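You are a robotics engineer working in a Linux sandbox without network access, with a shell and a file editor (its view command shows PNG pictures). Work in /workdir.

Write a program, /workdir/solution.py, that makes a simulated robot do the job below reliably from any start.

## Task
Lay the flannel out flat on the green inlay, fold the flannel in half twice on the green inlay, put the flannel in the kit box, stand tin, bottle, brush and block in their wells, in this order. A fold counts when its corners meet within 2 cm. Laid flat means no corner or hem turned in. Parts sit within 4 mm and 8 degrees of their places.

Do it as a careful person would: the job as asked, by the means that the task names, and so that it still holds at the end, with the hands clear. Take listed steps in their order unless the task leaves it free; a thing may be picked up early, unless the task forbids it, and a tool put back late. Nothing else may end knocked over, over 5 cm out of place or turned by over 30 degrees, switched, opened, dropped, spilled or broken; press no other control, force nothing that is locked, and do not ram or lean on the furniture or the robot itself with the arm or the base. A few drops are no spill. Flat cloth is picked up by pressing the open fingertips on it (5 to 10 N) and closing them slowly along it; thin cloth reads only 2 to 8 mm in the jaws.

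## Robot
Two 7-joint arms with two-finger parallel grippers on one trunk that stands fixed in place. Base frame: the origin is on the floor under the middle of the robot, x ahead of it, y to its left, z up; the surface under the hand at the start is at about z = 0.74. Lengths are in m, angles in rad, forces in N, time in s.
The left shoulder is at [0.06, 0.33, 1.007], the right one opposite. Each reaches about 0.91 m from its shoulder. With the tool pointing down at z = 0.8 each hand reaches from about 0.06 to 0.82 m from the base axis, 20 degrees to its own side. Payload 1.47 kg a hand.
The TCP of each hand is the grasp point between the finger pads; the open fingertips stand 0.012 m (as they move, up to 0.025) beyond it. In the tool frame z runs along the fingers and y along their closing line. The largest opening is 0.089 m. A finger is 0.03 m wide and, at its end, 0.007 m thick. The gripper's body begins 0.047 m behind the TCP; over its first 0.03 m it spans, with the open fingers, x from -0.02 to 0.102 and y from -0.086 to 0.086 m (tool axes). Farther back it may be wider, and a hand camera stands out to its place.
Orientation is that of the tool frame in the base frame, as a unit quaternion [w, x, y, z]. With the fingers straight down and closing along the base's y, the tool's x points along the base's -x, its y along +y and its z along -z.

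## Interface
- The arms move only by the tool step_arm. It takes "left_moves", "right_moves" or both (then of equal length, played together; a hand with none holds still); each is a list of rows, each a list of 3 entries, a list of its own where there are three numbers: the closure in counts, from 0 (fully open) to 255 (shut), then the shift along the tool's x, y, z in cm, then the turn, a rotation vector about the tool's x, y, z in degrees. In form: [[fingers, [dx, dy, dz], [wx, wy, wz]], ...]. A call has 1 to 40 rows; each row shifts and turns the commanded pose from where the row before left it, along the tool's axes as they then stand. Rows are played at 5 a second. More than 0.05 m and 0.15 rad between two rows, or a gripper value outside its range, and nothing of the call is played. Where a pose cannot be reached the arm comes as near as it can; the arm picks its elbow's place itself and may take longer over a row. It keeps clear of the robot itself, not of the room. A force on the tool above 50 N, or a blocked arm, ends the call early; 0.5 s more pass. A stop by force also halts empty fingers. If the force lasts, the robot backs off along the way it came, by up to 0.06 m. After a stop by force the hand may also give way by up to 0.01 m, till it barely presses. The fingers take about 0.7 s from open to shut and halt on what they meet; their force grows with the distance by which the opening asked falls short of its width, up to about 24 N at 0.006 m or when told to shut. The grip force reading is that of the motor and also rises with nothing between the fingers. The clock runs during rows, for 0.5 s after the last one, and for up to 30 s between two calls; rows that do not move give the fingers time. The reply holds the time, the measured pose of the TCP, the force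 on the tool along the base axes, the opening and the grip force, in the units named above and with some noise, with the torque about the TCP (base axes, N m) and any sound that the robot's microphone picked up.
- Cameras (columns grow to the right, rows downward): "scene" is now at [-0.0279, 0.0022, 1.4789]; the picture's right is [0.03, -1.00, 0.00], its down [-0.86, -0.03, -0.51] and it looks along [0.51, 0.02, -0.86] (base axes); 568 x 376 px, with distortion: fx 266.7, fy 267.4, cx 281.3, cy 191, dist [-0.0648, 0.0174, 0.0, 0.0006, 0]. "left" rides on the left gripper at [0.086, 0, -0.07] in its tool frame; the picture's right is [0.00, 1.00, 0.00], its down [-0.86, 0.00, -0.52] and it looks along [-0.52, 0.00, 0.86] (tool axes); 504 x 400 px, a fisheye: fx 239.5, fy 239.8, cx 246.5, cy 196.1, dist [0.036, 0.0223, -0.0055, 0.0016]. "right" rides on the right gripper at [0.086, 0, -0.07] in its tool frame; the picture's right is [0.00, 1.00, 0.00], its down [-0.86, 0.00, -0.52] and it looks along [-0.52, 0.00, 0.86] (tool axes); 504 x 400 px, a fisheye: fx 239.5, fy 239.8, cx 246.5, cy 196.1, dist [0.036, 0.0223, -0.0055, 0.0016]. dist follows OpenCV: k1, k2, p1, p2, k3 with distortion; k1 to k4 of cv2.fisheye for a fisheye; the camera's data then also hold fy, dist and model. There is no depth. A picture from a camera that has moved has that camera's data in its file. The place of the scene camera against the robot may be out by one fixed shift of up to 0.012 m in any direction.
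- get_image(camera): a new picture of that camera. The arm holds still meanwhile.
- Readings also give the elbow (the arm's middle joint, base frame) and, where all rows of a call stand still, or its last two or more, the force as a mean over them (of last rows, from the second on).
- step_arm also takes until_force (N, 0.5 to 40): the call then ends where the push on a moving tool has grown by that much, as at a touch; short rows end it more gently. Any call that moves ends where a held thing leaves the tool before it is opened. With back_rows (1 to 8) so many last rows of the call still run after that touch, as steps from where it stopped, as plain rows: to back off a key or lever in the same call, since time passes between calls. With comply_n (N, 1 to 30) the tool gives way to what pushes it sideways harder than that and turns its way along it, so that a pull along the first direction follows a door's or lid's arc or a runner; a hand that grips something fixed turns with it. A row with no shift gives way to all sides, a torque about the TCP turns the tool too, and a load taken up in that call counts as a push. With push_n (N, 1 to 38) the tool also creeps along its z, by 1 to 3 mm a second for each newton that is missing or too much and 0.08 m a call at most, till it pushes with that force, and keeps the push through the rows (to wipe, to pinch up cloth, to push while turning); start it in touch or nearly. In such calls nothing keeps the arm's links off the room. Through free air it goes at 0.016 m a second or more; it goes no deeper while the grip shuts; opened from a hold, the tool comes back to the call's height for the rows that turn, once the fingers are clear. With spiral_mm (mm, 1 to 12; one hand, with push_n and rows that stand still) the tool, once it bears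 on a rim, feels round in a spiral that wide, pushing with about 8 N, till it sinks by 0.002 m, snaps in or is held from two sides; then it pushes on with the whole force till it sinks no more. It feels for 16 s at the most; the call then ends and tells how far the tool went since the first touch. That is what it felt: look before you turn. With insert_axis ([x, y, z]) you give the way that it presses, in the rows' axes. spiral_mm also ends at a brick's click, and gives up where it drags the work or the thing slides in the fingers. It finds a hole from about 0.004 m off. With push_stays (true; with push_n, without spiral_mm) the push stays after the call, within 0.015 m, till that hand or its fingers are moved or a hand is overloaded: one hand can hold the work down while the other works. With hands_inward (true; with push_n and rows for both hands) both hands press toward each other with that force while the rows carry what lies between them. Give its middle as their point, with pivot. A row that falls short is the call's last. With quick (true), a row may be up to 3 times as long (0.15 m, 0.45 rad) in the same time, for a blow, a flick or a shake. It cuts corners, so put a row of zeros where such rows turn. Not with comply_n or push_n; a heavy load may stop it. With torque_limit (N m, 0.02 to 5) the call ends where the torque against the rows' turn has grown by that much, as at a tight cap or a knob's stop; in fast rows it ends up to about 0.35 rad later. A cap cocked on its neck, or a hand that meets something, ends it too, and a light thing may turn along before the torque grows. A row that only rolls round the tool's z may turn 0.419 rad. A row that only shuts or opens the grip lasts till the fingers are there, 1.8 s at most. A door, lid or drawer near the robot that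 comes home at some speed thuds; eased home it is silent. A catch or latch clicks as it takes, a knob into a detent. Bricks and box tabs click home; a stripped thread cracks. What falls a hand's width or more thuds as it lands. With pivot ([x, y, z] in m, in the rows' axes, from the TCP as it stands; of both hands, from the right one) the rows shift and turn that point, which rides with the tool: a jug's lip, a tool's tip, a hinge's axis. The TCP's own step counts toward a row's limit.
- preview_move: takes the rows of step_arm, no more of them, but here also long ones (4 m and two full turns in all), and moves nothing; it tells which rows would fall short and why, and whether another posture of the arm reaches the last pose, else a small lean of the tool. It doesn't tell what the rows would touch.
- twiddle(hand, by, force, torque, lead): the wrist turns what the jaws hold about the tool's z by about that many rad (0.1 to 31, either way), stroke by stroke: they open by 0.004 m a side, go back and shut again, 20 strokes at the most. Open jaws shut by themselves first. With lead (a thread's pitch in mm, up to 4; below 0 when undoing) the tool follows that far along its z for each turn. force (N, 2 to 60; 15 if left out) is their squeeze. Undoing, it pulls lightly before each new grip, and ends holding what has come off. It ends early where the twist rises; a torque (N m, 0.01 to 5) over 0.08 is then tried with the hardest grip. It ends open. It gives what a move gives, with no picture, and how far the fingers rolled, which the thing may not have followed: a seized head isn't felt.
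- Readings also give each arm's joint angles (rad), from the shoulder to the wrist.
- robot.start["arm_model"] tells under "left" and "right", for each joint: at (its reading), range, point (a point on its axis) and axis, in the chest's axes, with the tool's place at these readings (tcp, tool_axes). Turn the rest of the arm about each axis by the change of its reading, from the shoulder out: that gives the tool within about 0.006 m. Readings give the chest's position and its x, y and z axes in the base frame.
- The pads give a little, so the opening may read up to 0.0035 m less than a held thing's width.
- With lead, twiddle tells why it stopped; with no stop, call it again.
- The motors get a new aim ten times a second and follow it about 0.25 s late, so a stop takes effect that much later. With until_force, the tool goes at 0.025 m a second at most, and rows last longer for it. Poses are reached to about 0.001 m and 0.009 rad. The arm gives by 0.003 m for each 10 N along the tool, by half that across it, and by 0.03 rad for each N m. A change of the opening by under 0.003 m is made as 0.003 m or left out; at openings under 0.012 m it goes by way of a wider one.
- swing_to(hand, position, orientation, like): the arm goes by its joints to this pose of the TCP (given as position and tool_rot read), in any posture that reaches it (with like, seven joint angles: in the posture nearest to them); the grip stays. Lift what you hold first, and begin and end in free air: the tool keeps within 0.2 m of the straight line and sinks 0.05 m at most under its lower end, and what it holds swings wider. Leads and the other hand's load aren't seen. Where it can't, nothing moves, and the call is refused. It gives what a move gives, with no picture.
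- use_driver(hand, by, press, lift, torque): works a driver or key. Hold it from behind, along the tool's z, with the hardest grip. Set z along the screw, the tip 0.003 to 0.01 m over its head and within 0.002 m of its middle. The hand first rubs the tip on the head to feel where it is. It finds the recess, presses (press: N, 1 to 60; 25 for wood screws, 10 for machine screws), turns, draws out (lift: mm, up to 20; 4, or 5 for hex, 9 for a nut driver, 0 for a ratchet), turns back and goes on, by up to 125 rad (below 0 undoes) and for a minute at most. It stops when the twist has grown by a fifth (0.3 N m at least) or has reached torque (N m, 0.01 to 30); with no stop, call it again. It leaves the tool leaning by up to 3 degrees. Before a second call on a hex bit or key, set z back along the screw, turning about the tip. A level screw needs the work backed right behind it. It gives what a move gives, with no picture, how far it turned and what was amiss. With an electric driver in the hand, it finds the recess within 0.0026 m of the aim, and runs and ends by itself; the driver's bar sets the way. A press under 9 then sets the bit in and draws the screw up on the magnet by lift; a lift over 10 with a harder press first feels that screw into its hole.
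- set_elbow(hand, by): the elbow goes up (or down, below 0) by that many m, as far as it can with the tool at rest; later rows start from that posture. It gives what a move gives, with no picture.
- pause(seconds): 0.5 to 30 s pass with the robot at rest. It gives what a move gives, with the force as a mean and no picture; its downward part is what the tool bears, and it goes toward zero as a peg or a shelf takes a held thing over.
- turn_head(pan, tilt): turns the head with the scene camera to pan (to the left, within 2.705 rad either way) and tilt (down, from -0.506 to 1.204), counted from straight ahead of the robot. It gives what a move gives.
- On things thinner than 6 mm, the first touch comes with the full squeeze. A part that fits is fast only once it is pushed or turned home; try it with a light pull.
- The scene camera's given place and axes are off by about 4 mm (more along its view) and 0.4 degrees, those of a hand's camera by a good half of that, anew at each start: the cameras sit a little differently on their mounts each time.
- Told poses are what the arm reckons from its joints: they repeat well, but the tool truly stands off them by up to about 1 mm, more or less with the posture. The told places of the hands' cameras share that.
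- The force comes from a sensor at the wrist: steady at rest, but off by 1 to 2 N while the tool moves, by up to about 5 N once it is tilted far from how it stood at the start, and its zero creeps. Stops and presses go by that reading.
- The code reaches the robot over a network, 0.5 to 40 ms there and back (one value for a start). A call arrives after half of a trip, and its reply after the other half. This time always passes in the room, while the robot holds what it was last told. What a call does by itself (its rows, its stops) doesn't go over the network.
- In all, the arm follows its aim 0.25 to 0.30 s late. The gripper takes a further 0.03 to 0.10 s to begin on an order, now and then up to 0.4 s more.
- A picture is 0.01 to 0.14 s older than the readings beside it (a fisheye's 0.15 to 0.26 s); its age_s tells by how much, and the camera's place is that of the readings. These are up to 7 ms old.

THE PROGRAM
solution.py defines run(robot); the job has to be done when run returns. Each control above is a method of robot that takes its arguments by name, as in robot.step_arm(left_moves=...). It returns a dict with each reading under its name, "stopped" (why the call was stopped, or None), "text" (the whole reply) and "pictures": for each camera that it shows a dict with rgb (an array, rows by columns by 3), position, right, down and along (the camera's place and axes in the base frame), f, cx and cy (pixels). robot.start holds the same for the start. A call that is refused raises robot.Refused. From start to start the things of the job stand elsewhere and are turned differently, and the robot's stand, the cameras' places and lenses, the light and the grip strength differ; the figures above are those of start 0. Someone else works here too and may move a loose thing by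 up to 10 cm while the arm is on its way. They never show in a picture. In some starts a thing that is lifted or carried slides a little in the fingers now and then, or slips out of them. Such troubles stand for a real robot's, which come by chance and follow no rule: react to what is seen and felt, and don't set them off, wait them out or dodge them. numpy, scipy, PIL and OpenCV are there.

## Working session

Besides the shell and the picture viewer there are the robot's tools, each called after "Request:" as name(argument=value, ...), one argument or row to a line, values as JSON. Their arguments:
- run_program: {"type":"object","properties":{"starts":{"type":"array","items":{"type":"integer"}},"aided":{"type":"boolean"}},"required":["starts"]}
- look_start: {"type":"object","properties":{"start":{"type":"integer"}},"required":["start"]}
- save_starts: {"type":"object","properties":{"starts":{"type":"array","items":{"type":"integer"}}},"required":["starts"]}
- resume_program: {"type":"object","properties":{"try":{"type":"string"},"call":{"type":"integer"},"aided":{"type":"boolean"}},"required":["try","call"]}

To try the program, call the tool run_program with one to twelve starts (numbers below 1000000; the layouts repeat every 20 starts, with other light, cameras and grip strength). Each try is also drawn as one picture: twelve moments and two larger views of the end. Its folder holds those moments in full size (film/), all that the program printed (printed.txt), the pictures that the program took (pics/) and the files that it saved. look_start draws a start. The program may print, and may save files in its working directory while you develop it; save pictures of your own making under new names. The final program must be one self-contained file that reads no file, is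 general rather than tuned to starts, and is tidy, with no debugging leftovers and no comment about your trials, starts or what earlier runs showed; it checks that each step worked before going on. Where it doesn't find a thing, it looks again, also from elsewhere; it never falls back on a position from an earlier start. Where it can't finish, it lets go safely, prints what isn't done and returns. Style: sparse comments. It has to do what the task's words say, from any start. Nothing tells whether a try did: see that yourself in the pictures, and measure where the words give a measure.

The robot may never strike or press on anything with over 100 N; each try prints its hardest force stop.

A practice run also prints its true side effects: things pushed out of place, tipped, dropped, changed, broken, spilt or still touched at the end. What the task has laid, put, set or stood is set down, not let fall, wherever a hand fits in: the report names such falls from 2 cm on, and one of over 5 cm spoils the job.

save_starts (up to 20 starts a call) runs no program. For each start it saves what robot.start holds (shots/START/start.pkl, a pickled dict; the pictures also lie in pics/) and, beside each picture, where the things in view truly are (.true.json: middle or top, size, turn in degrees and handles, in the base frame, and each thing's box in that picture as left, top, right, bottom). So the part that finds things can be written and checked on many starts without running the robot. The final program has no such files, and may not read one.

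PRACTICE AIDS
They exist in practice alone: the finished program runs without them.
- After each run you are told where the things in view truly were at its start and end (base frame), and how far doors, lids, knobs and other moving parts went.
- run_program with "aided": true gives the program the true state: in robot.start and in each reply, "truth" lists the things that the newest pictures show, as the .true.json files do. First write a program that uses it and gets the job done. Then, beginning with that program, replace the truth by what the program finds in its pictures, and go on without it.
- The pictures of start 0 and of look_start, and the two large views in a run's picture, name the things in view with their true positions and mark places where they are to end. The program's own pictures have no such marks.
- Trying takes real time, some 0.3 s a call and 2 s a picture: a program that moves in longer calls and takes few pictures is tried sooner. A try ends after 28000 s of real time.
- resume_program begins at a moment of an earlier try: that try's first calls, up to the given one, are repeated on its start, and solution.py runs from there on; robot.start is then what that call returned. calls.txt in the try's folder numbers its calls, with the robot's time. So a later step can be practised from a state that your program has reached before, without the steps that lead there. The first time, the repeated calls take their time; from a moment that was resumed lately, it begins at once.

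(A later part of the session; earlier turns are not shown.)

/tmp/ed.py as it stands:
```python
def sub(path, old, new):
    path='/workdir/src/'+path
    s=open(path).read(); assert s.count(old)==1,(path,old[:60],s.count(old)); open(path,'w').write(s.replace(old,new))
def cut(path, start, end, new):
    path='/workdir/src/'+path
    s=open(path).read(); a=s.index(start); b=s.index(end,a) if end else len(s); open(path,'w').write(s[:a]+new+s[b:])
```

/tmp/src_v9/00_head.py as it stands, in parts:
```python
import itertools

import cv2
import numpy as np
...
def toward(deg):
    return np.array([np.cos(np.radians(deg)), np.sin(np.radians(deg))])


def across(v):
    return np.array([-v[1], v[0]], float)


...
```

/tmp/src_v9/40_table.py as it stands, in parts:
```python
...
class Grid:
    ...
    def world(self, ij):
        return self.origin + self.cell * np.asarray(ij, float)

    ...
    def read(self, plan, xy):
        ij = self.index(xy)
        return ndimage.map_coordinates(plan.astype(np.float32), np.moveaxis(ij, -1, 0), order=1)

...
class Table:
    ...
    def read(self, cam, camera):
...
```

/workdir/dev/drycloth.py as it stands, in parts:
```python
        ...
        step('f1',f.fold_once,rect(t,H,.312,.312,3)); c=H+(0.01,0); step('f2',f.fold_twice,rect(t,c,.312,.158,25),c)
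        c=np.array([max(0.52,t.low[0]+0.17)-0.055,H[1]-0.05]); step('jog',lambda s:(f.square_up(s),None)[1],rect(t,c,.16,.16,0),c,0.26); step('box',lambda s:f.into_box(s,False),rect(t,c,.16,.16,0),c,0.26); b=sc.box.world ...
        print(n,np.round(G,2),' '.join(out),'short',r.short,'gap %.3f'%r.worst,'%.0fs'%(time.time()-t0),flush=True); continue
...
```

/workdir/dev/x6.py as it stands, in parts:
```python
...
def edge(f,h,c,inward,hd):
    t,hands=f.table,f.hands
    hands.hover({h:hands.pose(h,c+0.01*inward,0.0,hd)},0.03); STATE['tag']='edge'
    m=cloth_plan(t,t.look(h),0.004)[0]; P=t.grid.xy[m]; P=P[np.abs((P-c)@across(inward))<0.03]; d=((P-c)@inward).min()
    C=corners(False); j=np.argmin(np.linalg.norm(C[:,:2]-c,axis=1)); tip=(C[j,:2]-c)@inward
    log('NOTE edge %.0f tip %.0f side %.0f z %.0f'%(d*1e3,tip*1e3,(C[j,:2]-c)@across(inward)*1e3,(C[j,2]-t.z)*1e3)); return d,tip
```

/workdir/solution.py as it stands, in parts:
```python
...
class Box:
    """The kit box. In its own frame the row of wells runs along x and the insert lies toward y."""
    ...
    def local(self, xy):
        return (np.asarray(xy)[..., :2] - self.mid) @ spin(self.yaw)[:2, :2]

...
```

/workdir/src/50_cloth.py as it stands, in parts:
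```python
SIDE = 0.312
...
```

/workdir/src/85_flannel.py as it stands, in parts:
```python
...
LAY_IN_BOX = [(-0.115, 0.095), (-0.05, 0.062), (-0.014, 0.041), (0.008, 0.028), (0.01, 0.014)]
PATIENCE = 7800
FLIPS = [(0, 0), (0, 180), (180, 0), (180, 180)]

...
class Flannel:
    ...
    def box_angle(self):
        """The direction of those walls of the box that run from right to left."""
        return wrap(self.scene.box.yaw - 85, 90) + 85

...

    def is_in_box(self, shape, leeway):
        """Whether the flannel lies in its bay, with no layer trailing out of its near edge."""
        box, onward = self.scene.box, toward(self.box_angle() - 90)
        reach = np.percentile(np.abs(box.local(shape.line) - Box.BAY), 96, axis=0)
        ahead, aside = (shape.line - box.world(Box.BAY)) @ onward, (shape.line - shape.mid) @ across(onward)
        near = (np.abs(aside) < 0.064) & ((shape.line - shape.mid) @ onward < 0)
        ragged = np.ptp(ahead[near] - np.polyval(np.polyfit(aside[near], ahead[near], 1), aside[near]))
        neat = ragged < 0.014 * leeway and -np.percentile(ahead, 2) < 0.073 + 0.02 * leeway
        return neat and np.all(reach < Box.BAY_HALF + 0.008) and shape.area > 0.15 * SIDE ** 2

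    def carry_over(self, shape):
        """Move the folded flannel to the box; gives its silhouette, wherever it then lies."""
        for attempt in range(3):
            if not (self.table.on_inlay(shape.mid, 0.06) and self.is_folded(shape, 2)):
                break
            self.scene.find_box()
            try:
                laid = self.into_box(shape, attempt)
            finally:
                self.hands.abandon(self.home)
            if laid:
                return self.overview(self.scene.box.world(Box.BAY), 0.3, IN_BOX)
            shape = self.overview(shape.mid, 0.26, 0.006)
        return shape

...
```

```bash
cd /workdir && cat > /tmp/e11.py <<'EOF'
exec(open('/tmp/ed.py').read())
F='85_flannel.py'
sub('00_head.py',"import itertools\n","import itertools\nimport time\n")
cut(F,"    def is_in_box(self","    def carry_over(",'''    def is_in_box(self, shape, leeway):
        """Whether the flannel lies in its bay, with no layer trailing out of its near edge."""
        box, onward = self.scene.box, toward(self.box_angle() - 90)
        reach = np.percentile(np.abs(box.local(shape.line) - Box.BAY), 96, axis=0)
        if np.any(reach > Box.BAY_HALF + 0.008) or shape.area < 0.15 * SIDE ** 2:
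            return False
        ahead, aside = (shape.line - box.world(Box.BAY)) @ onward, (shape.line - shape.mid) @ across(onward)
        near = (np.abs(aside) < 0.064) & ((shape.line - shape.mid) @ onward < 0)
        ragged = np.ptp(ahead[near] - np.polyval(np.polyfit(aside[near], ahead[near], 1), aside[near]))
        return ragged < 0.014 * leeway and -np.percentile(ahead, 2) < 0.073 + 0.02 * leeway

''')
sub(F,"PATIENCE = 7800\n","PATIENCE = 7800  # seconds after which the flannel is not begun anew\n")
EOF
python /tmp/e11.py && cat src/*.py > solution.py && python -m pyflakes solution.py; python -c "import ast;ast.parse(open('solution.py').read())"; sed -i 's/f.into_box(s,False)/f.into_box(s,2)/' dev/drycloth.py; sed -n 1,30p dev/dry.py | head -40; (BOX=1 timeout 200 python dev/drycloth.py 0 5 & BOX=1 timeout 200 python dev/drycloth.py 11 17 & wait); cat src/50_cloth.py | sed -n 1,40p; grep -n "def bunch" -A22 src/80_pincers.py; grep -n "def abandon" -A25 src/80_pincers.py; grep -n "def look" -A16 src/40_table.py
```

```text
exec(open('/workdir/dev/off.py').read())
class Dry:
    "kinematics-only stand-in for the robot"
    class Refused(Exception): pass
    def __init__(s,i,q=None):
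        s.start=pickle.load(open(f'/workdir/shots/{i}/start.pkl','rb')); s.rig=Rig(s); s.rig.wall=truth(i)['green inlay']['top'][1]-0.70
        s.q={h:s.rig.joints(h) for h in HANDS}; s.w={h:0.0887 for h in HANDS}; s.t=0; s.worst=1; s.short=0; s.truth=None; s.swings=0
    def reply(s,stopped=None):
        r={'stopped':stopped,'t':round(s.t,1),'text':'','truth':s.truth,'pictures':s.start['pictures']}
        for h in HANDS:
            p,R,_,_=s.rig.chain[h].frames(s.q[h]); x,y,z,w=Rotation.from_matrix(R).as_quat()
            r.update({h+'_position':np.round(p,4).tolist(),h+'_tool_rot':[w,x,y,z],h+'_joint angles':s.q[h].tolist(),h+'_gripper_width':max(s.w[h],0.0026),h+'_force':[0,0,0],h+'_finger_force':0})
        return r
    def step_arm(s,left_moves=None,right_moves=None,quick=False,**k):
        mv={h:m for h,m in zip(HANDS,(left_moves,right_moves)) if m}; pose={h:s.rig.chain[h].frames(s.q[h])[:2] for h in mv}
        assert len({len(m) for m in mv.values()})==1 and len(next(iter(mv.values())))<=40
        for rows in zip(*mv.values()):
            s.t+=0.2
            for h,(c,d,w) in zip(mv,rows):
                f=3 if quick else 1
                assert norm(d)<=5*f and np.radians(norm(w))<=0.15*f,(d,w)
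                p,R=pose[h]; pose[h]=p+R@np.array(d)/100,R@turn(np.radians(w)); s.w[h]=np.interp(-c,[-x for x in COUNTS],OPENINGS)
                q=s.rig.chain[h].solve(*pose[h],s.q[h])
                if q is None or not s.rig.chain[h].allows(q,0): s.short+=1; print('  DRY short',h,np.round(pose[h][0],3),np.round(aim_of(pose[h][1])[0]),None if q is None else np.round(q,2)); return s.reply()
                s.q[h]=q
            g=s.rig.room(s.q,s.w); s.worst=min(s.worst,g)
            if g<0: print('  DRY gap',round(g,3),[np.round(pose[h][0],3) for h in mv])
        s.t+=0.5; return s.reply()
    def swing_to(s,hand,position,orientation,like):
        q0=s.q[hand]; q1=np.array(like); s.swings+=1
11 [0.46 0.14] [flat15] f1(14,24s) [flat30] f2(33,25s) jog(0,9s) box(14,23s) in(0,0s) short 0 gap 0.027 1s
0 [0.47 0.1 ] [flat15] f1(14,24s) [flat30] f2(33,25s) jog(0,9s) box(19,24s) in(0,0s) short 0 gap 0.017 1s
17 [0.47 0.15] [flat15] f1(14,24s) [flat30] f2(33,25s) jog(0,9s) box(14,19s) in(0,0s) short 0 gap 0.020 1s
5 [0.58 0.05] [flat15] f1(28,24s) [flat30] f2(33,28s) jog(0,9s) box(14,19s) in(0,0s) short 0 gap 0.016 1s
SIDE = 0.312
IN_BOX = 0.012


class Shape:
    """The flannel's silhouette on the table, with its pointed places."""

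    def __init__(self, grid, mask):
        self.grid, self.mask = grid, mask
        self.area = mask.sum() * grid.cell ** 2
        self.mid = grid.xy[mask].mean(0)
        line = ndimage.gaussian_filter1d(grid.outline(mask), 1.0, axis=0, mode='wrap')
        if np.sum(line[:, 0] * np.roll(line[:, 1], -1) - line[:, 1] * np.roll(line[:, 0], -1)) < 0:
            line = line[::-1]
        arc = np.r_[0, np.cumsum(np.linalg.norm(np.diff(line, axis=0, append=line[:1]), axis=1))]
        even = np.arange(0, arc[-1], 0.002)
        self.line = np.stack([np.interp(even, arc, np.r_[c, c[0]]) for c in line.T], -1)

    def cover(self, xy, radius):
        offsets = self.grid.cell * (np.argwhere(disc(radius / self.grid.cell)) - np.ceil(radius / self.grid.cell))
        return float(self.grid.read(self.mask, xy + offsets).mean())

    def nearest(self, xy):
        return self.line[np.argmin(np.linalg.norm(self.line - xy, axis=1))]

    def tips(self, widest=140):
        """Convex vertices as (place, inward direction, angle)."""
        a, b = np.roll(self.line, 11, 0) - self.line, np.roll(self.line, -11, 0) - self.line
        angle = np.degrees(np.arctan2(b[:, 0] * a[:, 1] - b[:, 1] * a[:, 0], np.sum(a * b, 1))) % 360
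        peaks = np.flatnonzero((angle == ndimage.minimum_filter1d(angle, 19, mode='wrap')) & (angle < widest))
        return [(self.line[i], unit(unit(a[i]) + unit(b[i])), angle[i]) for i in peaks]

    def bulge(self, a, b):
        """How far the outline strays from the straight line between two of its points."""
        i, j = sorted(np.argmin(np.linalg.norm(self.line - end, axis=1)) for end in (a, b))
        off = np.abs((self.line - a) @ across(unit(b - a)))
        return min(off[i:j + 1].max(), np.r_[off[j:], off[:i + 1]].max())

    def pinch_near(self, xy, closing, opening, share=0.6):
        """The pinch nearest to a place at which both fingertips stand on cloth."""
185:    def bunch(self, poses, taken):
186-        """Push a stack of layers up into a ridge, and shut the jaws on it once they are off the table."""
187-        self.descend(poses, WIDE)
188-        self.press(HANDS, [WIDE, WIDE, *np.linspace(WIDE, 0.024, 6)], 10)
189-        self.lift(HANDS, 0.008, rest=1)
190-        now = self.poses()
191-        self.rig.move(self.ways([self.raised(now, 0.0, 0.0)] + [self.raised(now, 0.03)] * 2))
192-        if min(map(self.rig.width, HANDS)) > 0.0022 and taken():
193-            return True
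194-        self.unpinch(HANDS, widths=loosening(0.072))
195-        return False
196-
197-    def pinch(self, tries, force, taken=None, staying=None):
198-        """Pinch at one set of poses after the other, until each hand holds cloth and passes the test taken."""
199-        todo, refusals = list(tries[0]), 0
200-        for poses in tries:
201-            poses = {h: poses[h] for h in todo}
202-            self.descend(poses, PINCH)
203-            self.press(todo, CLOSING, force, staying)
204-            self.lift(todo, 0.04, rest=3)
205-            todo = [h for h in todo if self.rig.width(h) < ONE_LAYER or (taken and not taken(h))]
206-            if not todo:
207-                return True
227:    def abandon(self, home):
228-        """Bring whatever is still held back over the inlay, lower it and let go."""
229-        rig, z = self.rig, self.table.z
230-        hands = [h for h in HANDS if self.holding([h])]
231-        for hand in HANDS:
232-            if hand not in hands and rig.place(hand)[2] < z + 0.1:
233-                self.release([hand])
234-        if not hands:
235-            return
236-
237-        def middle():
238-            return np.mean([rig.place(h) for h in hands], 0)
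239-
240-        def is_down():
241-            return middle()[2] < z + 0.12 and self.table.on_inlay(middle())
242-
243-        try:
244-            if len(hands) == 2:
245-                hold = Hold(self.poses(), 15.0 * (norm(rig.place('left') - rig.place('right')) < 0.2))
246-                high = (hold.mid, 0.3, hold.angle, 0)
247-                path = [(home + (x, -0.03), height, 90, 0) for x, height in ((-0.14, 0.3), (-0.14, 0.16), (0.0, 0.09), (0.1, 0.015))]
248-                self.go([self.pair(hold, hold.mid, 0.02, hold.angle)] if is_down() else [
249-                    self.pair(hold, *high), *self.glide(hold, high, path[0]), *self.along(hold, path)])
250-            else:
251-                hand, p = hands[0], middle()
252-                self.table.park(*set(HANDS) - {hand})
105:    def look(self, camera):
106-        return self.read(self.rig.look(camera), camera)
107-
108-    def on_inlay(self, xy, margin=0.0):
109-        return bool(np.all(xy[:2] > self.low + margin) and np.all(xy[:2] < self.high - margin))
110-
111-    def vantage(self, hand, xy, height, heading, lean=13.0):
112-        """The pose that puts a hand's camera at a height over a place."""
113-        eye = at(xy + 0.1 * height * toward(heading), self.z + height)
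114-        return self.rig.reach(hand, lambda R: eye - R @ EYE, heading, lean * toward(heading))
115-
116-    def parking(self, hand):
117-        side = SIDES[hand]
118-        p = at((max(self.mid[0] - 0.1, 0.4), self.mid[1] - 0.04 + side * 0.35), self.z + 0.25)
119-        return self.rig.reach(hand, lambda R: p, side * 30.0)
120-
121-    def park(self, *hands):
python3.13: No module named pyflakes
```

```bash
cd /workdir; cat dev/x15.py; cat dev/h2.py | head -80; cat dev/h3.py | head -80; ls -d runs/07*; ls dev | tr '\n' ' '
```

```text
V=variant(); LIMIT=3200
_ov=Flannel.overview
def overview(self,*a,**k):
    if STATE.get('flat') and time.time()-STATE['t0']>LIMIT: raise Trouble('time')
    return _ov(self,*a,**k)
Flannel.overview=overview
_fl=Flannel.flatten
def flatten(self,s,st):
    log('NOTE flatten',st,self.rig.now['t']); STATE['flat']=True; s=_fl(self,s,st); STATE['flat']=False
    if true('flannel'): C=np.array(true('flannel')['own_corners']); log('NOTE flat',round(time.time()-STATE['t0']),C)
    if time.time()-STATE['t0']>LIMIT-200: raise Trouble('time')
    return s
Flannel.flatten=flatten
wrapm(Pincers,'choose',lambda s,p,paths,pinches=(None,),*a:list(pinches)==[None] and log('NOTE',p[0] and ('E%d'%(p[0][0][3]) if p[0][0][3] else 'flat')))
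wrapm(Pincers,'gather',lambda s,r,t:log('NOTE gather',STATE['n'],r,[s.rig.width(h) for h in HANDS]))
wrapm(Scene,'box_moved',lambda s,r,*a:log('NOTE boxmoved',STATE['n'],r),'bm')
def spread_mm():
    f=true('flannel')
    if not f: return ''
    C=np.array(f['own_corners']); return 'xy %.0f 3d %.0f'%tuple(1e3*max(norm((a-b)[:k]) for a in C for b in C) for k in(2,3)),np.round(1e3*(C-C.mean(0)*(1,1,0)-(0,0,.74))).astype(int).tolist()
wrapm(Flannel,'fold_twice',lambda s,r,*a:log('NOTE fold2',*spread_mm(),'stagger %.2f'%s.stagger(r)))
wrapm(Flannel,'square_up',lambda s,r,*a:log('NOTE jog',*spread_mm(),'stagger %.2f'%s.stagger(r)))
wrapm(Flannel,'is_in_box',lambda s,r,*a:log('NOTE box',*spread_mm(),r))
_pa=Flannel.put_away
def put_away(self):
    log('variant',V); save_state(self.scene)
    try: _pa(self)
    except Trouble as e:
        log('NOTE trouble',repr(e)); STATE['flat']=False; self.hands.abandon(self.home); raise
    log('NOTE items',round(time.time()-STATE['t0']))
Flannel.put_away=put_away
_stow=Stower.stow
def stow(self,kind):
    if time.time()-STATE['t0']>LIMIT+200: raise Trouble('time')
    return _stow(self,kind)
Stower.stow=stow
wrapm(Pincers,'bunch',lambda s,r,*a:log('NOTE bunch',STATE['n'],r,[s.rig.width(h) for h in HANDS]))
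_up=Pincers.unpinch
def unpinch(self,hands,*a,**k):
    if k.get('widths'): log('NOTE refuse',[self.rig.width(h) for h in HANDS])
    return _up(self,hands,*a,**k)
Pincers.unpinch=unpinch
FULL={'tin':'polish tin','bottle':'cleaner bottle','brush':'round brush','block':'buffing block'}
def cmp(th):
    x=th and true(FULL[th.kind.name])
    return th and (th.kind.name,np.round(th.mid,4).tolist(),'tilt %.1f match %.2f'%(th.tilt,th.match),x and ('err',np.round((th.mid-x['centre'])*1e3,1).tolist(),x['tilt']))
def wrapm(cls,name,after,tag=None):
    f=getattr(cls,name)
    def g(self,*a,**k):
        if tag: STATE['tag']=tag
        r=f(self,*a,**k); after(self,r,*a); return r
    setattr(cls,name,g)
wrapm(Scene,'survey',lambda s,r,*a:log('SURVEY',s.box.mid,s.box.yaw,*[cmp(t) for t in s.things.values()]),'survey')
wrapm(Scene,'inspect',lambda s,r,*a:log('INSPECT',cmp(r)),'insp')
wrapm(Scene,'study_box',lambda s,r,*a:log('BOX',s.box.mid.round(4).tolist(),s.box.yaw,true('kit box') and true('kit box')['centre']),'box')
wrapm(Scene,'is_seated',lambda s,r,k,c:log('SEATED',r,k.name,s.box.well(k.name).round(4).tolist(),true(FULL[k.name])))
for nm in('seat','stand','lay'): wrapm(Stower,'plan_'+nm,lambda s,r,th,nm=nm:log('PLAN',nm,r and (np.round(th.held_from(*r[0]).axis,2).tolist(),np.round(r[1].mid,3).tolist(),round(aim_of(r[0][1])[0]))))
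wrapm(Stower,'pick',lambda s,r,*a:log('PICK',r),'pre')
wrapm(Stower,'carry',lambda s,r,*a:log('CARRY',r))
wrapm(Stower,'insert',lambda s,r,*a:log('INSERT',r))
def cloth_obstacle(t,cam):
    m=cloth_plan(t,cam)[0]; g=t.grid; d=(ndimage.distance_transform_edt(~m)*g.cell).astype(np.float32); f=Scene.distance
    def distance(self,points,skip=None):
        ij=np.clip(np.round(g.index(points)).astype(int),0,np.array(g.shape)-1)
        return np.minimum(f(self,points,skip),np.hypot(d[ij[...,0],ij[...,1]],np.maximum(points[...,2]-0.77,0))+0.02)
    Scene.distance=distance
def qs(s):
    q=Quad(s); return 'area %.2f sides %s diag %s blunt %.0f stray %.0f'%(s.area/SIDE**2,np.round(q.sides*1e3).astype(int).tolist(),np.round(q.diagonals*1e3).astype(int).tolist(),q.blunt*1e3,q.stray*1e3)
def tc():
    f=true('flannel')
    if not f: return ''
    C=np.array(f['own_corners']); D=np.round(1e3*np.array([norm(C[i]-C[j]) for i,j in((0,1),(1,2),(2,3),(3,0),(0,2),(1,3))])).astype(int).tolist()
    return '| open %s d %s'%(f['lies_open'],D)
def tuck(s):
    f=true('flannel')
    if not f or s.area<0.7*SIDE**2: return ''
    q=Quad(s); C=np.array(f['own_corners'])[:,:2]; k=q.facing(toward(0))
    return 'tuck FR,FL,NL,NR %s'%[int(1e3*np.linalg.norm(C-q.corners[(k+i)%4],axis=1).min()) for i in range(4)]
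wrapm(Flannel,'overview',lambda s,r,*a:log('VIEW',STATE['n'],qs(r),tc(),tuck(r)),'over')
wrapm(Flannel,'closer',lambda s,r,sh,h,tip:r[1] is None and log('GONE',h,tip),'close')
wrapm(Flannel,'unmoved',lambda s,r,*a:r or log('MOVED'),'hover')
wrapm(Flannel,'draw_out',lambda s,r,*a:(STATE.update(tag='cone'),log('DRAW',STATE['n'],r)))
wrapm(Flannel,'plan_spread',lambda s,r,*a:log('SPREAD',r and (np.round(r[0]['left'],2).tolist(),np.round(r[0]['right'],2).tolist(),[round(x) for x in r[2].values()],r[3])))
wrapm(Flannel,'hang_and_lay',lambda s,r,*a:log('LAID',STATE['n'],r,round(norm(np.subtract(*s.let_go_at)),3) if r else ''))
for nm in('pull','wipe_open','turn_over','fetch','flatten','drape','into_box'): wrapm(Flannel,nm,lambda s,r,*a,nm=nm:log(nm.upper(),STATE['n'],r if isinstance(r,bool) else ''))
wrapm(Flannel,'is_folded',lambda s,r,sh,k:k==1 and r and log('FOLDED',k,r))
wrapm(Flannel,'is_in_box',lambda s,r,sh,*a:log('INBOX',r,np.abs(s.scene.box.local(sh.line)-Box.BAY).max(0)))
wrapm(Pincers,'abandon',lambda s,r,*a:log('ABANDON',STATE['n']))
wrapm(Pincers,'pinch',lambda s,r,t,*a:log('PINCH',STATE['n'],r,[s.rig.width(h) for h in t[0]]))
wrapm(Pincers,'go',lambda s,r,*a:r or log('GOFAIL',STATE['n'],[s.rig.width(h) for h in HANDS]))
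wrapm(Table,'fit_mounts',lambda *a:0); STATE['tag']='cal'
_run=run
def run(robot):
    STATE['truth']=robot.start.get('truth')
    try: _run(robot)
    except Exception:
        import traceback; log('CRASH',traceback.format_exc()); print('crash')
    log('END',STATE['n'],round(time.time()-STATE['t0']))
wrapm(Pincers,'unpinch',lambda s,r,h,*a:h and log('UNPINCH',STATE['n']))
wrapm(Pincers,'unpinch',lambda s,r,h,*a:h and log('UNPINCH',STATE['n']))
_press=Pincers.press
def press(self,hands,op,*a,**k):
    _press(self,hands,op,*a,**k)
Pincers.press=press
_pull=Flannel.pull
def pull(self,shape,spots,slide):
    m=spots.mean(0)-shape.mid; e=unit(spots[0]-spots[1]); kind='side' if norm(m)>0.06 else 'diag' if norm(spots[0]-spots[1])>0.31 else 'mid'
    log('NOTE',kind,round(bearing(m)) if kind=='side' else round(bearing(e))%180,round(slide*1e3)); return _pull(self,shape,spots,slide)
Flannel.pull=pull
runs/070_start47
runs/071_start47
runs/072_start100
runs/072_start101
runs/072_start102
runs/072_start103
runs/072_start104
runs/072_start105
runs/072_start106
runs/072_start107
runs/072_start96
runs/072_start97
runs/072_start98
runs/072_start99
base.py c.py cam.py cn.py dry.py drycloth.py dryrun.py dryy.py e1.py e10.py e11.py e12.py e13.py e14.py e15.py e16.py e17.py e2.py e3.py e4.py e5.py e6.py e7.py e8.py e9.py g.py g1.py g2.py h2.py h3.py harness.py items.py k.py k2.py kin.py mkstate.py noitems.py off.py p1.py param.py plancheck.py pv.py s.py sp.py st.py tools.py v.py w.py x1.py x10.py x11.py x12.py x13.py x14.py x15.py x2.py x3.py x4.py x5.py x6.py x7.py x8.py x9.py y1.py y2.py y3.py y4.py y5.py z1.py z2.py z3.py z4.py 
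```

```bash
cd /workdir && tail -60 runs/072_start101/log.txt | cut -c1-260
```

```text
PICK True
# 275 step_arm  t=540.6 (11)   r [0.2879, -0.1494, 0.8322] F[0.2, 0.1, -0.6] w0.034/20.1
CARRY True
# 276 step_arm  t=541.6 (2)   r [0.2882, -0.1471, 0.8273] F[0.0, -0.2, -0.5] w0.034/20.3
# 277 step_arm  t=547.3 (13) stopped in row 26 (right hand): the force on the tool changed by as much as was asked; the commanded pose now   r [0.2881, -0.1474, 0.7967] F[-0.2, -0.1, -0.4] w0.034/20.1
INSERT True
# 278 step_arm  t=548.7 (3)   r [0.2881, -0.1474, 0.7967] F[-0.2, -0.1, -0.1] w0.0428/0.0
# 279 step_arm  t=550.5 (3)   r [0.2879, -0.1476, 0.865] F[-0.3, -0.3, -1.1] w0.0428/0.0
# 280 step_arm  t=552.5 (3)   r [0.2643, -0.115, 0.8648] F[-0.1, -0.1, -0.5] w0.0887/0.1
# 281 get_image right t=None (3)  
# 282 step_arm  t=555.1 (4)   r [0.3063, -0.1079, 0.8647] F[-0.4, -0.1, -0.3] w0.0887/0.1
# 283 get_image right t=None (1)  
# 284 step_arm  t=557.7 (3)   r [0.2941, -0.149, 0.8649] F[0.0, 0.0, -0.3] w0.0887/0.1
# 285 get_image right t=None (1)  
BOX [0.3854, -0.1745] 91.4449 [0.387, -0.174, 0.755]
SEATED True brush [0.2877, -0.148] {'name': 'round brush', 'centre': [0.288, -0.147, 0.775], 'size': [0.034, 0.034, 0.054], 'yaw': 22.0, 'tilt': 0, 'foot_top_z': [0.748, 0.802]}
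# 286 step_arm  t=560.2 (4)   r [0.6329, -0.0959, 0.8633] F[0.1, 0.2, -0.1] w0.0887/0.0
# 287 get_image right t=None (1)  
# 288 step_arm  t=561.2 (2)   r [0.6319, -0.0954, 0.9136] F[0.0, -0.3, -0.9] w0.0887/0.0
# 289 swing_to  t=564.4 (5)   r [0.6556, -0.062, 0.9154] F[-0.2, -0.4, -0.2] w0.0887/0.1
# 290 step_arm  t=565.6 (2)   r [0.6553, -0.0604, 0.8648] F[0.3, -0.3, -0.4] w0.0887/0.1
# 291 get_image right t=None (1)  
# 292 step_arm  t=568.2 (5)   r [0.6123, -0.0551, 0.8649] F[0.1, -0.2, -0.5] w0.0887/0.0
# 293 get_image right t=None (1)  
INSPECT ('block', [0.6314, -0.071, 0.7758], 'tilt 0.4 match 0.90', ('err', [-0.6, 0.0, -0.2], 0))
PLAN 0 ([0.0, 0.0, -1.0], [0.287, -0.102, 0.778], 7)
# 294 step_arm  t=571.4 (5)   r [0.6322, -0.071, 0.8647] F[-0.1, -0.1, -0.6] w0.0408/0.1
# 295 get_image right t=None (1)  
# 296 step_arm  t=572.2 (1)   r [0.6315, -0.0712, 0.8604] F[0.1, 0.3, -0.5] w0.0408/0.0
# 297 step_arm  t=576.6 (7)   r [0.6313, -0.0707, 0.8002] F[-0.1, -0.3, -0.5] w0.0408/0.0
# 298 step_arm  t=578.8 (4)   r [0.6313, -0.0706, 0.8004] F[-0.2, -0.5, -0.4] w0.0252/21.6
PICK True
# 299 step_arm  t=583.7 (12)   r [0.2868, -0.1028, 0.8385] F[0.1, -0.3, -0.3] w0.0252/21.5
CARRY True
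# 300 step_arm  t=584.6 (2)   r [0.2868, -0.1018, 0.8331] F[0.0, -0.5, -0.5] w0.0252/22.0
# 301 step_arm  t=588.0 (8) stopped in row 14 (right hand): the force on the tool changed by as much as was asked; the commanded pose now   r [0.2866, -0.1018, 0.8194] F[-0.4, -0.9, -0.2] w0.0252/22.0
# 302 step_arm  t=590.9 (9) stopped in row 3 (right hand): it sank and bears again, or is held from two sides; the commanded pose is now t  r [0.2873, -0.1021, 0.8024] F[0.0, 0.0, 0.1] w0.0252/21.8
INSERT True
# 303 step_arm  t=592.2 (3)   r [0.2874, -0.1021, 0.8025] F[-0.2, -0.2, -0.2] w0.034/0.0
# 304 step_arm  t=593.8 (3)   r [0.288, -0.1023, 0.8654] F[-0.1, -0.2, -0.5] w0.034/0.1
# 305 step_arm  t=595.8 (3)   r [0.2631, -0.093, 0.8648] F[0.0, -0.3, -0.4] w0.0887/0.0
# 306 get_image right t=None (2)  
# 307 step_arm  t=598.4 (5)   r [0.3034, -0.0843, 0.8643] F[-0.4, -0.3, -0.6] w0.0887/0.0
# 308 get_image right t=None (1)  
# 309 step_arm  t=601.0 (4)   r [0.2954, -0.1253, 0.8652] F[0.3, -0.4, -0.7] w0.0887/0.1
# 310 get_image right t=None (2)  
BOX [0.3854, -0.1745] 91.4449 [0.387, -0.173, 0.755]
SEATED True block [0.2865, -0.102] {'name': 'buffing block', 'centre': [0.288, -0.101, 0.778], 'size': [0.025, 0.025, 0.06], 'yaw': 92.0, 'tilt': 0, 'foot_top_z': [0.748, 0.808]}
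# 311 step_arm  t=602.3 (2)   r [0.2921, -0.1958, 0.8646] F[-0.2, -0.2, -0.4] w0.0887/0.0
# 312 get_image right t=None (1)  
# 313 step_arm  t=605.0 (5)   r [0.3089, -0.1577, 0.8659] F[-0.5, -0.2, -0.4] w0.0887/0.0
# 314 get_image right t=None (1)  
# 315 step_arm  t=607.6 (4)   r [0.2668, -0.1585, 0.8646] F[-0.1, -0.3, -0.4] w0.0887/0.0
# 316 get_image right t=None (1)  
SEATED True tin [0.2901, -0.2429] {'name': 'polish tin', 'centre': [0.293, -0.242, 0.765], 'size': [0.045, 0.045, 0.034], 'yaw': -61.0, 'tilt': 0, 'foot_top_z': [0.748, 0.782]}
SEATED True bottle [0.2888, -0.1929] {'name': 'cleaner bottle', 'centre': [0.291, -0.193, 0.784], 'size': [0.022, 0.022, 0.072], 'yaw': 150.0, 'tilt': 0, 'foot_top_z': [0.748, 0.82]}
SEATED True brush [0.2877, -0.148] {'name': 'round brush', 'centre': [0.288, -0.147, 0.775], 'size': [0.034, 0.034, 0.054], 'yaw': 22.0, 'tilt': 0, 'foot_top_z': [0.748, 0.802]}
SEATED True block [0.2865, -0.102] {'name': 'buffing block', 'centre': [0.288, -0.101, 0.778], 'size': [0.025, 0.025, 0.06], 'yaw': 92.0, 'tilt': 0, 'foot_top_z': [0.748, 0.808]}
# 317 step_arm  t=611.8 (7)   l [0.4, 0.4596, 0.9897] F[0.2, 0.2, -0.3] w0.0405/0.2 r [0.4001, -0.2403, 0.9909] F[-0.3, -0.4, -0.2] w0.0405/0.1
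END 317 2589
```

```bash
cd /workdir && for d in runs/069_* runs/070* runs/071* runs/072_*; do echo "== $d"; grep -E "NOTE (fold2|jog|box |bunch|refuse|flat [0-9]|items)" $d/log.txt | cut -c1-170 | grep -v "^ "; done 2>/dev/null | tail -130; sed -n 1,30p src/80_pincers.py; grep -n "class Box" -A22 src/60_box.py
```

```text
== runs/069_start47
== runs/070_start47
== runs/071_start47
NOTE bunch 10 True [0.0053, 0.0053]
== runs/072_start100
NOTE flat 1086 [[0.66, -0.073, 0.741], [0.666, 0.238, 0.741], [0.353, 0.252, 0.741], [0.348, -0.061, 0.749]]
NOTE flat 2098 [[0.583, 0.257, 0.741], [0.267, 0.234, 0.743], [0.289, -0.074, 0.742], [0.6, -0.055, 0.748]]
NOTE fold2 xy 34 3d 34 [[-2, 11, 5], [1, 12, 3], [2, -3, 8], [-1, -22, 1]] stagger 1.12
NOTE jog xy 30 3d 30 [[-2, 10, 3], [-2, 8, 2], [1, 1, 15], [1, -20, 1]] stagger 0.96
NOTE jog xy 24 3d 24 [[-3, 7, 3], [0, 8, 1], [-1, 2, 17], [3, -16, 1]] stagger 0.42
NOTE bunch 314 True [0.0048, 0.0085]
NOTE box xy 25 3d 26 [[-1, 7, 9], [-3, 5, 9], [13, 0, 20], [-9, -11, 11]] True
NOTE box xy 25 3d 26 [[-1, 7, 9], [-3, 5, 9], [13, 0, 20], [-9, -11, 11]] True
NOTE items 2849
== runs/072_start101
NOTE flat 1060 [[0.575, 0.34, 0.744], [0.271, 0.308, 0.75], [0.286, 0.002, 0.747], [0.598, 0.024, 0.741]]
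NOTE fold2 xy 21 3d 21 [[-8, -5, 1], [11, 4, 1], [1, 0, 12], [-3, 0, 4]] stagger 0.87
NOTE jog xy 15 3d 17 [[-6, -3, 1], [8, 1, 1], [1, 3, 15], [-3, 0, 8]] stagger 0.44
NOTE refuse [0.0041, 0.0085]
NOTE bunch 173 False [0.0724, 0.0721]
NOTE bunch 188 True [0.0048, 0.0044]
NOTE box xy 22 3d 24 [[-11, -7, 7], [4, -1, 7], [6, 7, 16], [2, 1, 11]] True
NOTE box xy 22 3d 24 [[-11, -7, 7], [4, -1, 7], [6, 7, 16], [2, 1, 11]] True
NOTE items 2056
== runs/072_start102
NOTE flat 741 [[0.68, 0.169, 0.746], [0.367, 0.169, 0.741], [0.37, -0.144, 0.743], [0.681, -0.142, 0.742]]
NOTE fold2 xy 42 3d 43 [[-7, -1, 5], [-1, -5, 2], [20, 17, 3], [-12, -10, 11]] stagger 2.30
NOTE flat 1606 [[0.378, 0.183, 0.744], [0.371, -0.128, 0.741], [0.68, -0.14, 0.741], [0.684, 0.175, 0.743]]
NOTE refuse [0.0084, 0.0029]
NOTE refuse [0.0079, 0.0077]
NOTE fold2 xy 36 3d 36 [[-8, -7, 1], [16, -10, 4], [4, 24, 6], [-12, -7, 5]] stagger 1.50
NOTE jog xy 40 3d 40 [[-7, -5, 1], [16, -14, 8], [1, 23, 7], [-11, -5, 4]] stagger 2.34
NOTE flat 2899 [[0.654, -0.122, 0.744], [0.641, 0.195, 0.741], [0.327, 0.183, 0.741], [0.338, -0.13, 0.743]]
NOTE fold2 xy 32 3d 32 [[5, 13, 6], [-13, -13, 1], [7, 5, 5], [0, -4, 13]] stagger 2.41
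== runs/072_start103
NOTE flat 2287 [[0.273, -0.016, 0.742], [0.58, 0.006, 0.75], [0.556, 0.318, 0.741], [0.248, 0.291, 0.741]]
NOTE fold2 xy 21 3d 21 [[3, 6, 8], [-2, -3, 1], [-8, -8, 1], [8, 5, 4]] stagger 1.28
NOTE jog xy 13 3d 13 [[1, 3, 9], [0, -1, 3], [-6, -4, 1], [6, 1, 3]] stagger 0.83
NOTE jog xy 12 3d 14 [[-1, 4, 12], [0, -1, 3], [-5, -4, 1], [5, 2, 3]] stagger 0.17
NOTE bunch 326 True [0.0053, 0.0038]
NOTE box xy 18 3d 18 [[4, 2, 14], [2, 0, 9], [-12, -2, 7], [7, -1, 9]] True
NOTE box xy 18 3d 18 [[4, 2, 14], [2, 0, 9], [-12, -2, 7], [7, -1, 9]] True
NOTE items 2994
== runs/072_start104
NOTE flat 1178 [[0.278, 0.318, 0.746], [0.277, 0.007, 0.749], [0.581, 0.006, 0.745], [0.592, 0.313, 0.745]]
NOTE fold2 xy 10 3d 19 [[4, 5, 2], [2, -1, 20], [-2, -2, 4], [-4, -1, 3]] stagger 0.44
NOTE bunch 169 True [0.0046, 0.0035]
NOTE box xy 18 3d 25 [[-6, 3, 7], [12, -2, 24], [-2, 0, 12], [-5, -1, 10]] True
NOTE box xy 18 3d 25 [[-6, 3, 7], [12, -2, 24], [-2, 0, 12], [-5, -1, 10]] True
NOTE items 1827
== runs/072_start105
NOTE flat 917 [[0.679, -0.116, 0.744], [0.37, -0.132, 0.741], [0.349, 0.176, 0.742], [0.664, 0.188, 0.745]]
NOTE refuse [0.0044, 0.0025]
NOTE fold2 xy 16 3d 17 [[-4, 9, 1], [7, -3, 4], [-1, -3, 1], [-3, -3, 2]] stagger 1.34
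NOTE jog xy 14 3d 15 [[-4, 8, 9], [5, -3, 12], [0, -4, 1], [-1, -3, 7]] stagger 0.76
NOTE jog xy 14 3d 18 [[-5, 8, 15], [5, -3, 18], [1, -3, 1], [-1, -1, 9]] stagger 0.82
NOTE bunch 199 True [0.0055, 0.0036]
NOTE box xy 16 3d 16 [[-4, 3, 14], [9, -6, 14], [-3, 1, 7], [0, 2, 10]] True
NOTE box xy 16 3d 16 [[-4, 3, 14], [9, -6, 14], [-3, 1, 7], [0, 2, 10]] True
NOTE items 1738
== runs/072_start106
== runs/072_start107
NOTE flat 675 [[0.279, 0.045, 0.743], [0.268, 0.358, 0.742], [0.579, 0.374, 0.746], [0.594, 0.062, 0.741]]
NOTE fold2 xy 10 3d 10 [[-1, 1, 8], [5, 2, 1], [-1, 1, 2], [-3, -4, 3]] stagger 0.32
NOTE bunch 139 True [0.0062, 0.0043]
NOTE box xy 16 3d 16 [[0, -3, 17], [1, 4, 7], [2, 7, 10], [-2, -8, 11]] True
NOTE box xy 16 3d 16 [[0, -3, 17], [1, 4, 7], [2, 7, 10], [-2, -8, 11]] True
NOTE items 1327
== runs/072_start96
NOTE flat 989 [[0.681, -0.042, 0.742], [0.685, 0.271, 0.748], [0.374, 0.273, 0.747], [0.366, -0.032, 0.741]]
NOTE fold2 xy 19 3d 19 [[-10, 0, 3], [1, -6, 2], [9, 3, 1], [0, 3, 6]] stagger 0.58
NOTE jog xy 17 3d 20 [[-9, 3, 12], [4, -8, 7], [6, -4, 1], [0, 8, 12]] stagger 0.29
NOTE bunch 192 True [0.0049, 0.0032]
NOTE box xy 99 3d 102 [[6, 21, 11], [19, 6, 10], [-41, -53, 37], [18, 26, 12]] False
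== runs/072_start97
NOTE flat 832 [[0.359, 0.011, 0.749], [0.342, 0.323, 0.741], [0.657, 0.334, 0.744], [0.671, 0.021, 0.741]]
NOTE fold2 xy 13 3d 15 [[-1, 0, 14], [7, 1, 1], [1, -1, 2], [-6, 1, 6]] stagger 0.43
NOTE bunch 160 True [0.0068, 0.004]
NOTE box xy 30 3d 33 [[13, 7, 21], [-5, -18, 7], [-3, 7, 8], [-3, 5, 13]] True
NOTE box xy 30 3d 33 [[13, 7, 21], [-5, -18, 7], [-3, 7, 8], [-3, 5, 13]] True
NOTE items 1445
== runs/072_start98
NOTE flat 3118 [[0.258, -0.007, 0.741], [0.252, 0.305, 0.741], [0.563, 0.317, 0.745], [0.569, 0.011, 0.751]]
== runs/072_start99
NOTE flat 847 [[0.335, 0.013, 0.744], [0.32, 0.329, 0.741], [0.634, 0.346, 0.744], [0.649, 0.03, 0.741]]
NOTE fold2 xy 17 3d 17 [[-5, 1, 8], [7, 5, 1], [1, 3, 5], [-5, -8, 5]] stagger 0.61
NOTE jog xy 11 3d 19 [[-5, 2, 16], [6, 2, 1], [2, 0, 9], [-2, -4, 10]] stagger 0.94
NOTE jog xy 9 3d 23 [[-4, 3, 22], [5, 1, 1], [2, -1, 10], [-2, -3, 13]] stagger 0.96
NOTE jog xy 10 3d 24 [[-3, 4, 23], [4, -3, 1], [3, -3, 12], [-3, 1, 14]] stagger 0.70
NOTE refuse [0.0109, 0.0038]
NOTE bunch 206 False [0.0723, 0.072]
NOTE bunch 221 True [0.0102, 0.0038]
NOTE box xy 64 3d 64 [[12, 28, 12], [-11, -32, 17], [-2, -2, 11], [1, 7, 11]] True
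NOTE box xy 64 3d 64 [[12, 28, 12], [-11, -32, 17], [-2, -2, 11], [1, 7, 11]] True
NOTE items 1805
TIP = 0.025
PINCH, WIDE, WIDEST = 0.04, 0.062, 0.0866
ONE_LAYER, TWO_LAYERS = 0.0012, 0.0031
CLOSING = [PINCH, PINCH, PINCH, 0.031, 0.022, 0.0135, 0, 0]
OPENING = [0, 0, 0.014, 0.022, 0.03, 0.038, 0.046, 0.046]
SQUARING = [0.048, 0.048, *np.linspace(0.048, 0.02, 9), 0.02]


def loosening(opening):
    return [0] * 7 + [*np.linspace(0.014, opening, 9), opening, opening]


def low_edge(R):
    """Where along their width leaning fingertips bear on the table."""
    return -0.015 * float(np.clip(12 * R[2, 0], -1, 1))


class Hold:
    """Two pinches on the flannel, and how the hands stand to the line from the right one to the left one."""

    def __init__(self, poses, apart=0.0):
        self.apart = apart
        self.edge = {h: low_edge(R) for h, (_, R) in poses.items()}
        left, right = ((poses[h][0] + poses[h][1] @ (self.edge[h], 0, TIP))[:2] for h in HANDS)
        self.mid, self.angle, self.span = (left + right) / 2, bearing(left - right), norm(left - right)
        self.turn = {h: aim_of(R)[0] - self.angle for h, (_, R) in poses.items()}


class Pincers:
    """Pinches cloth up, carries it and lets it go, with one hand or both."""
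6:class Box:
7-    """The kit box. In its own frame the row of wells runs along x and the insert lies toward y."""
8-
9-    HALF = np.array([0.106, 0.136])
10-    RIM, INSERT, FLOOR = 0.03, 0.027, 0.008
11-    BAY, BAY_HALF = np.array([0.0, -0.033]), np.array([0.1, 0.097])
12-    ROW = 0.097
13-    WELLS = {'tin': (-0.066, 0.023), 'bottle': (-0.016, 0.012), 'brush': (0.029, 0.018), 'block': (0.075, 0.0135)}
14-
15-    def __init__(self, mid, yaw, z):
16-        self.mid, self.yaw, self.z = np.array(mid, float), float(yaw), z
17-        self.seen = {}
18-
19-    def world(self, uv):
20-        return self.mid + np.asarray(uv) @ spin(self.yaw)[:2, :2].T
21-
22-    def local(self, xy):
23-        return (np.asarray(xy)[..., :2] - self.mid) @ spin(self.yaw)[:2, :2]
24-
25-    def well(self, name):
26-        return self.world((self.WELLS[name][0], self.ROW))
27-
28-    def distance(self, points):
```

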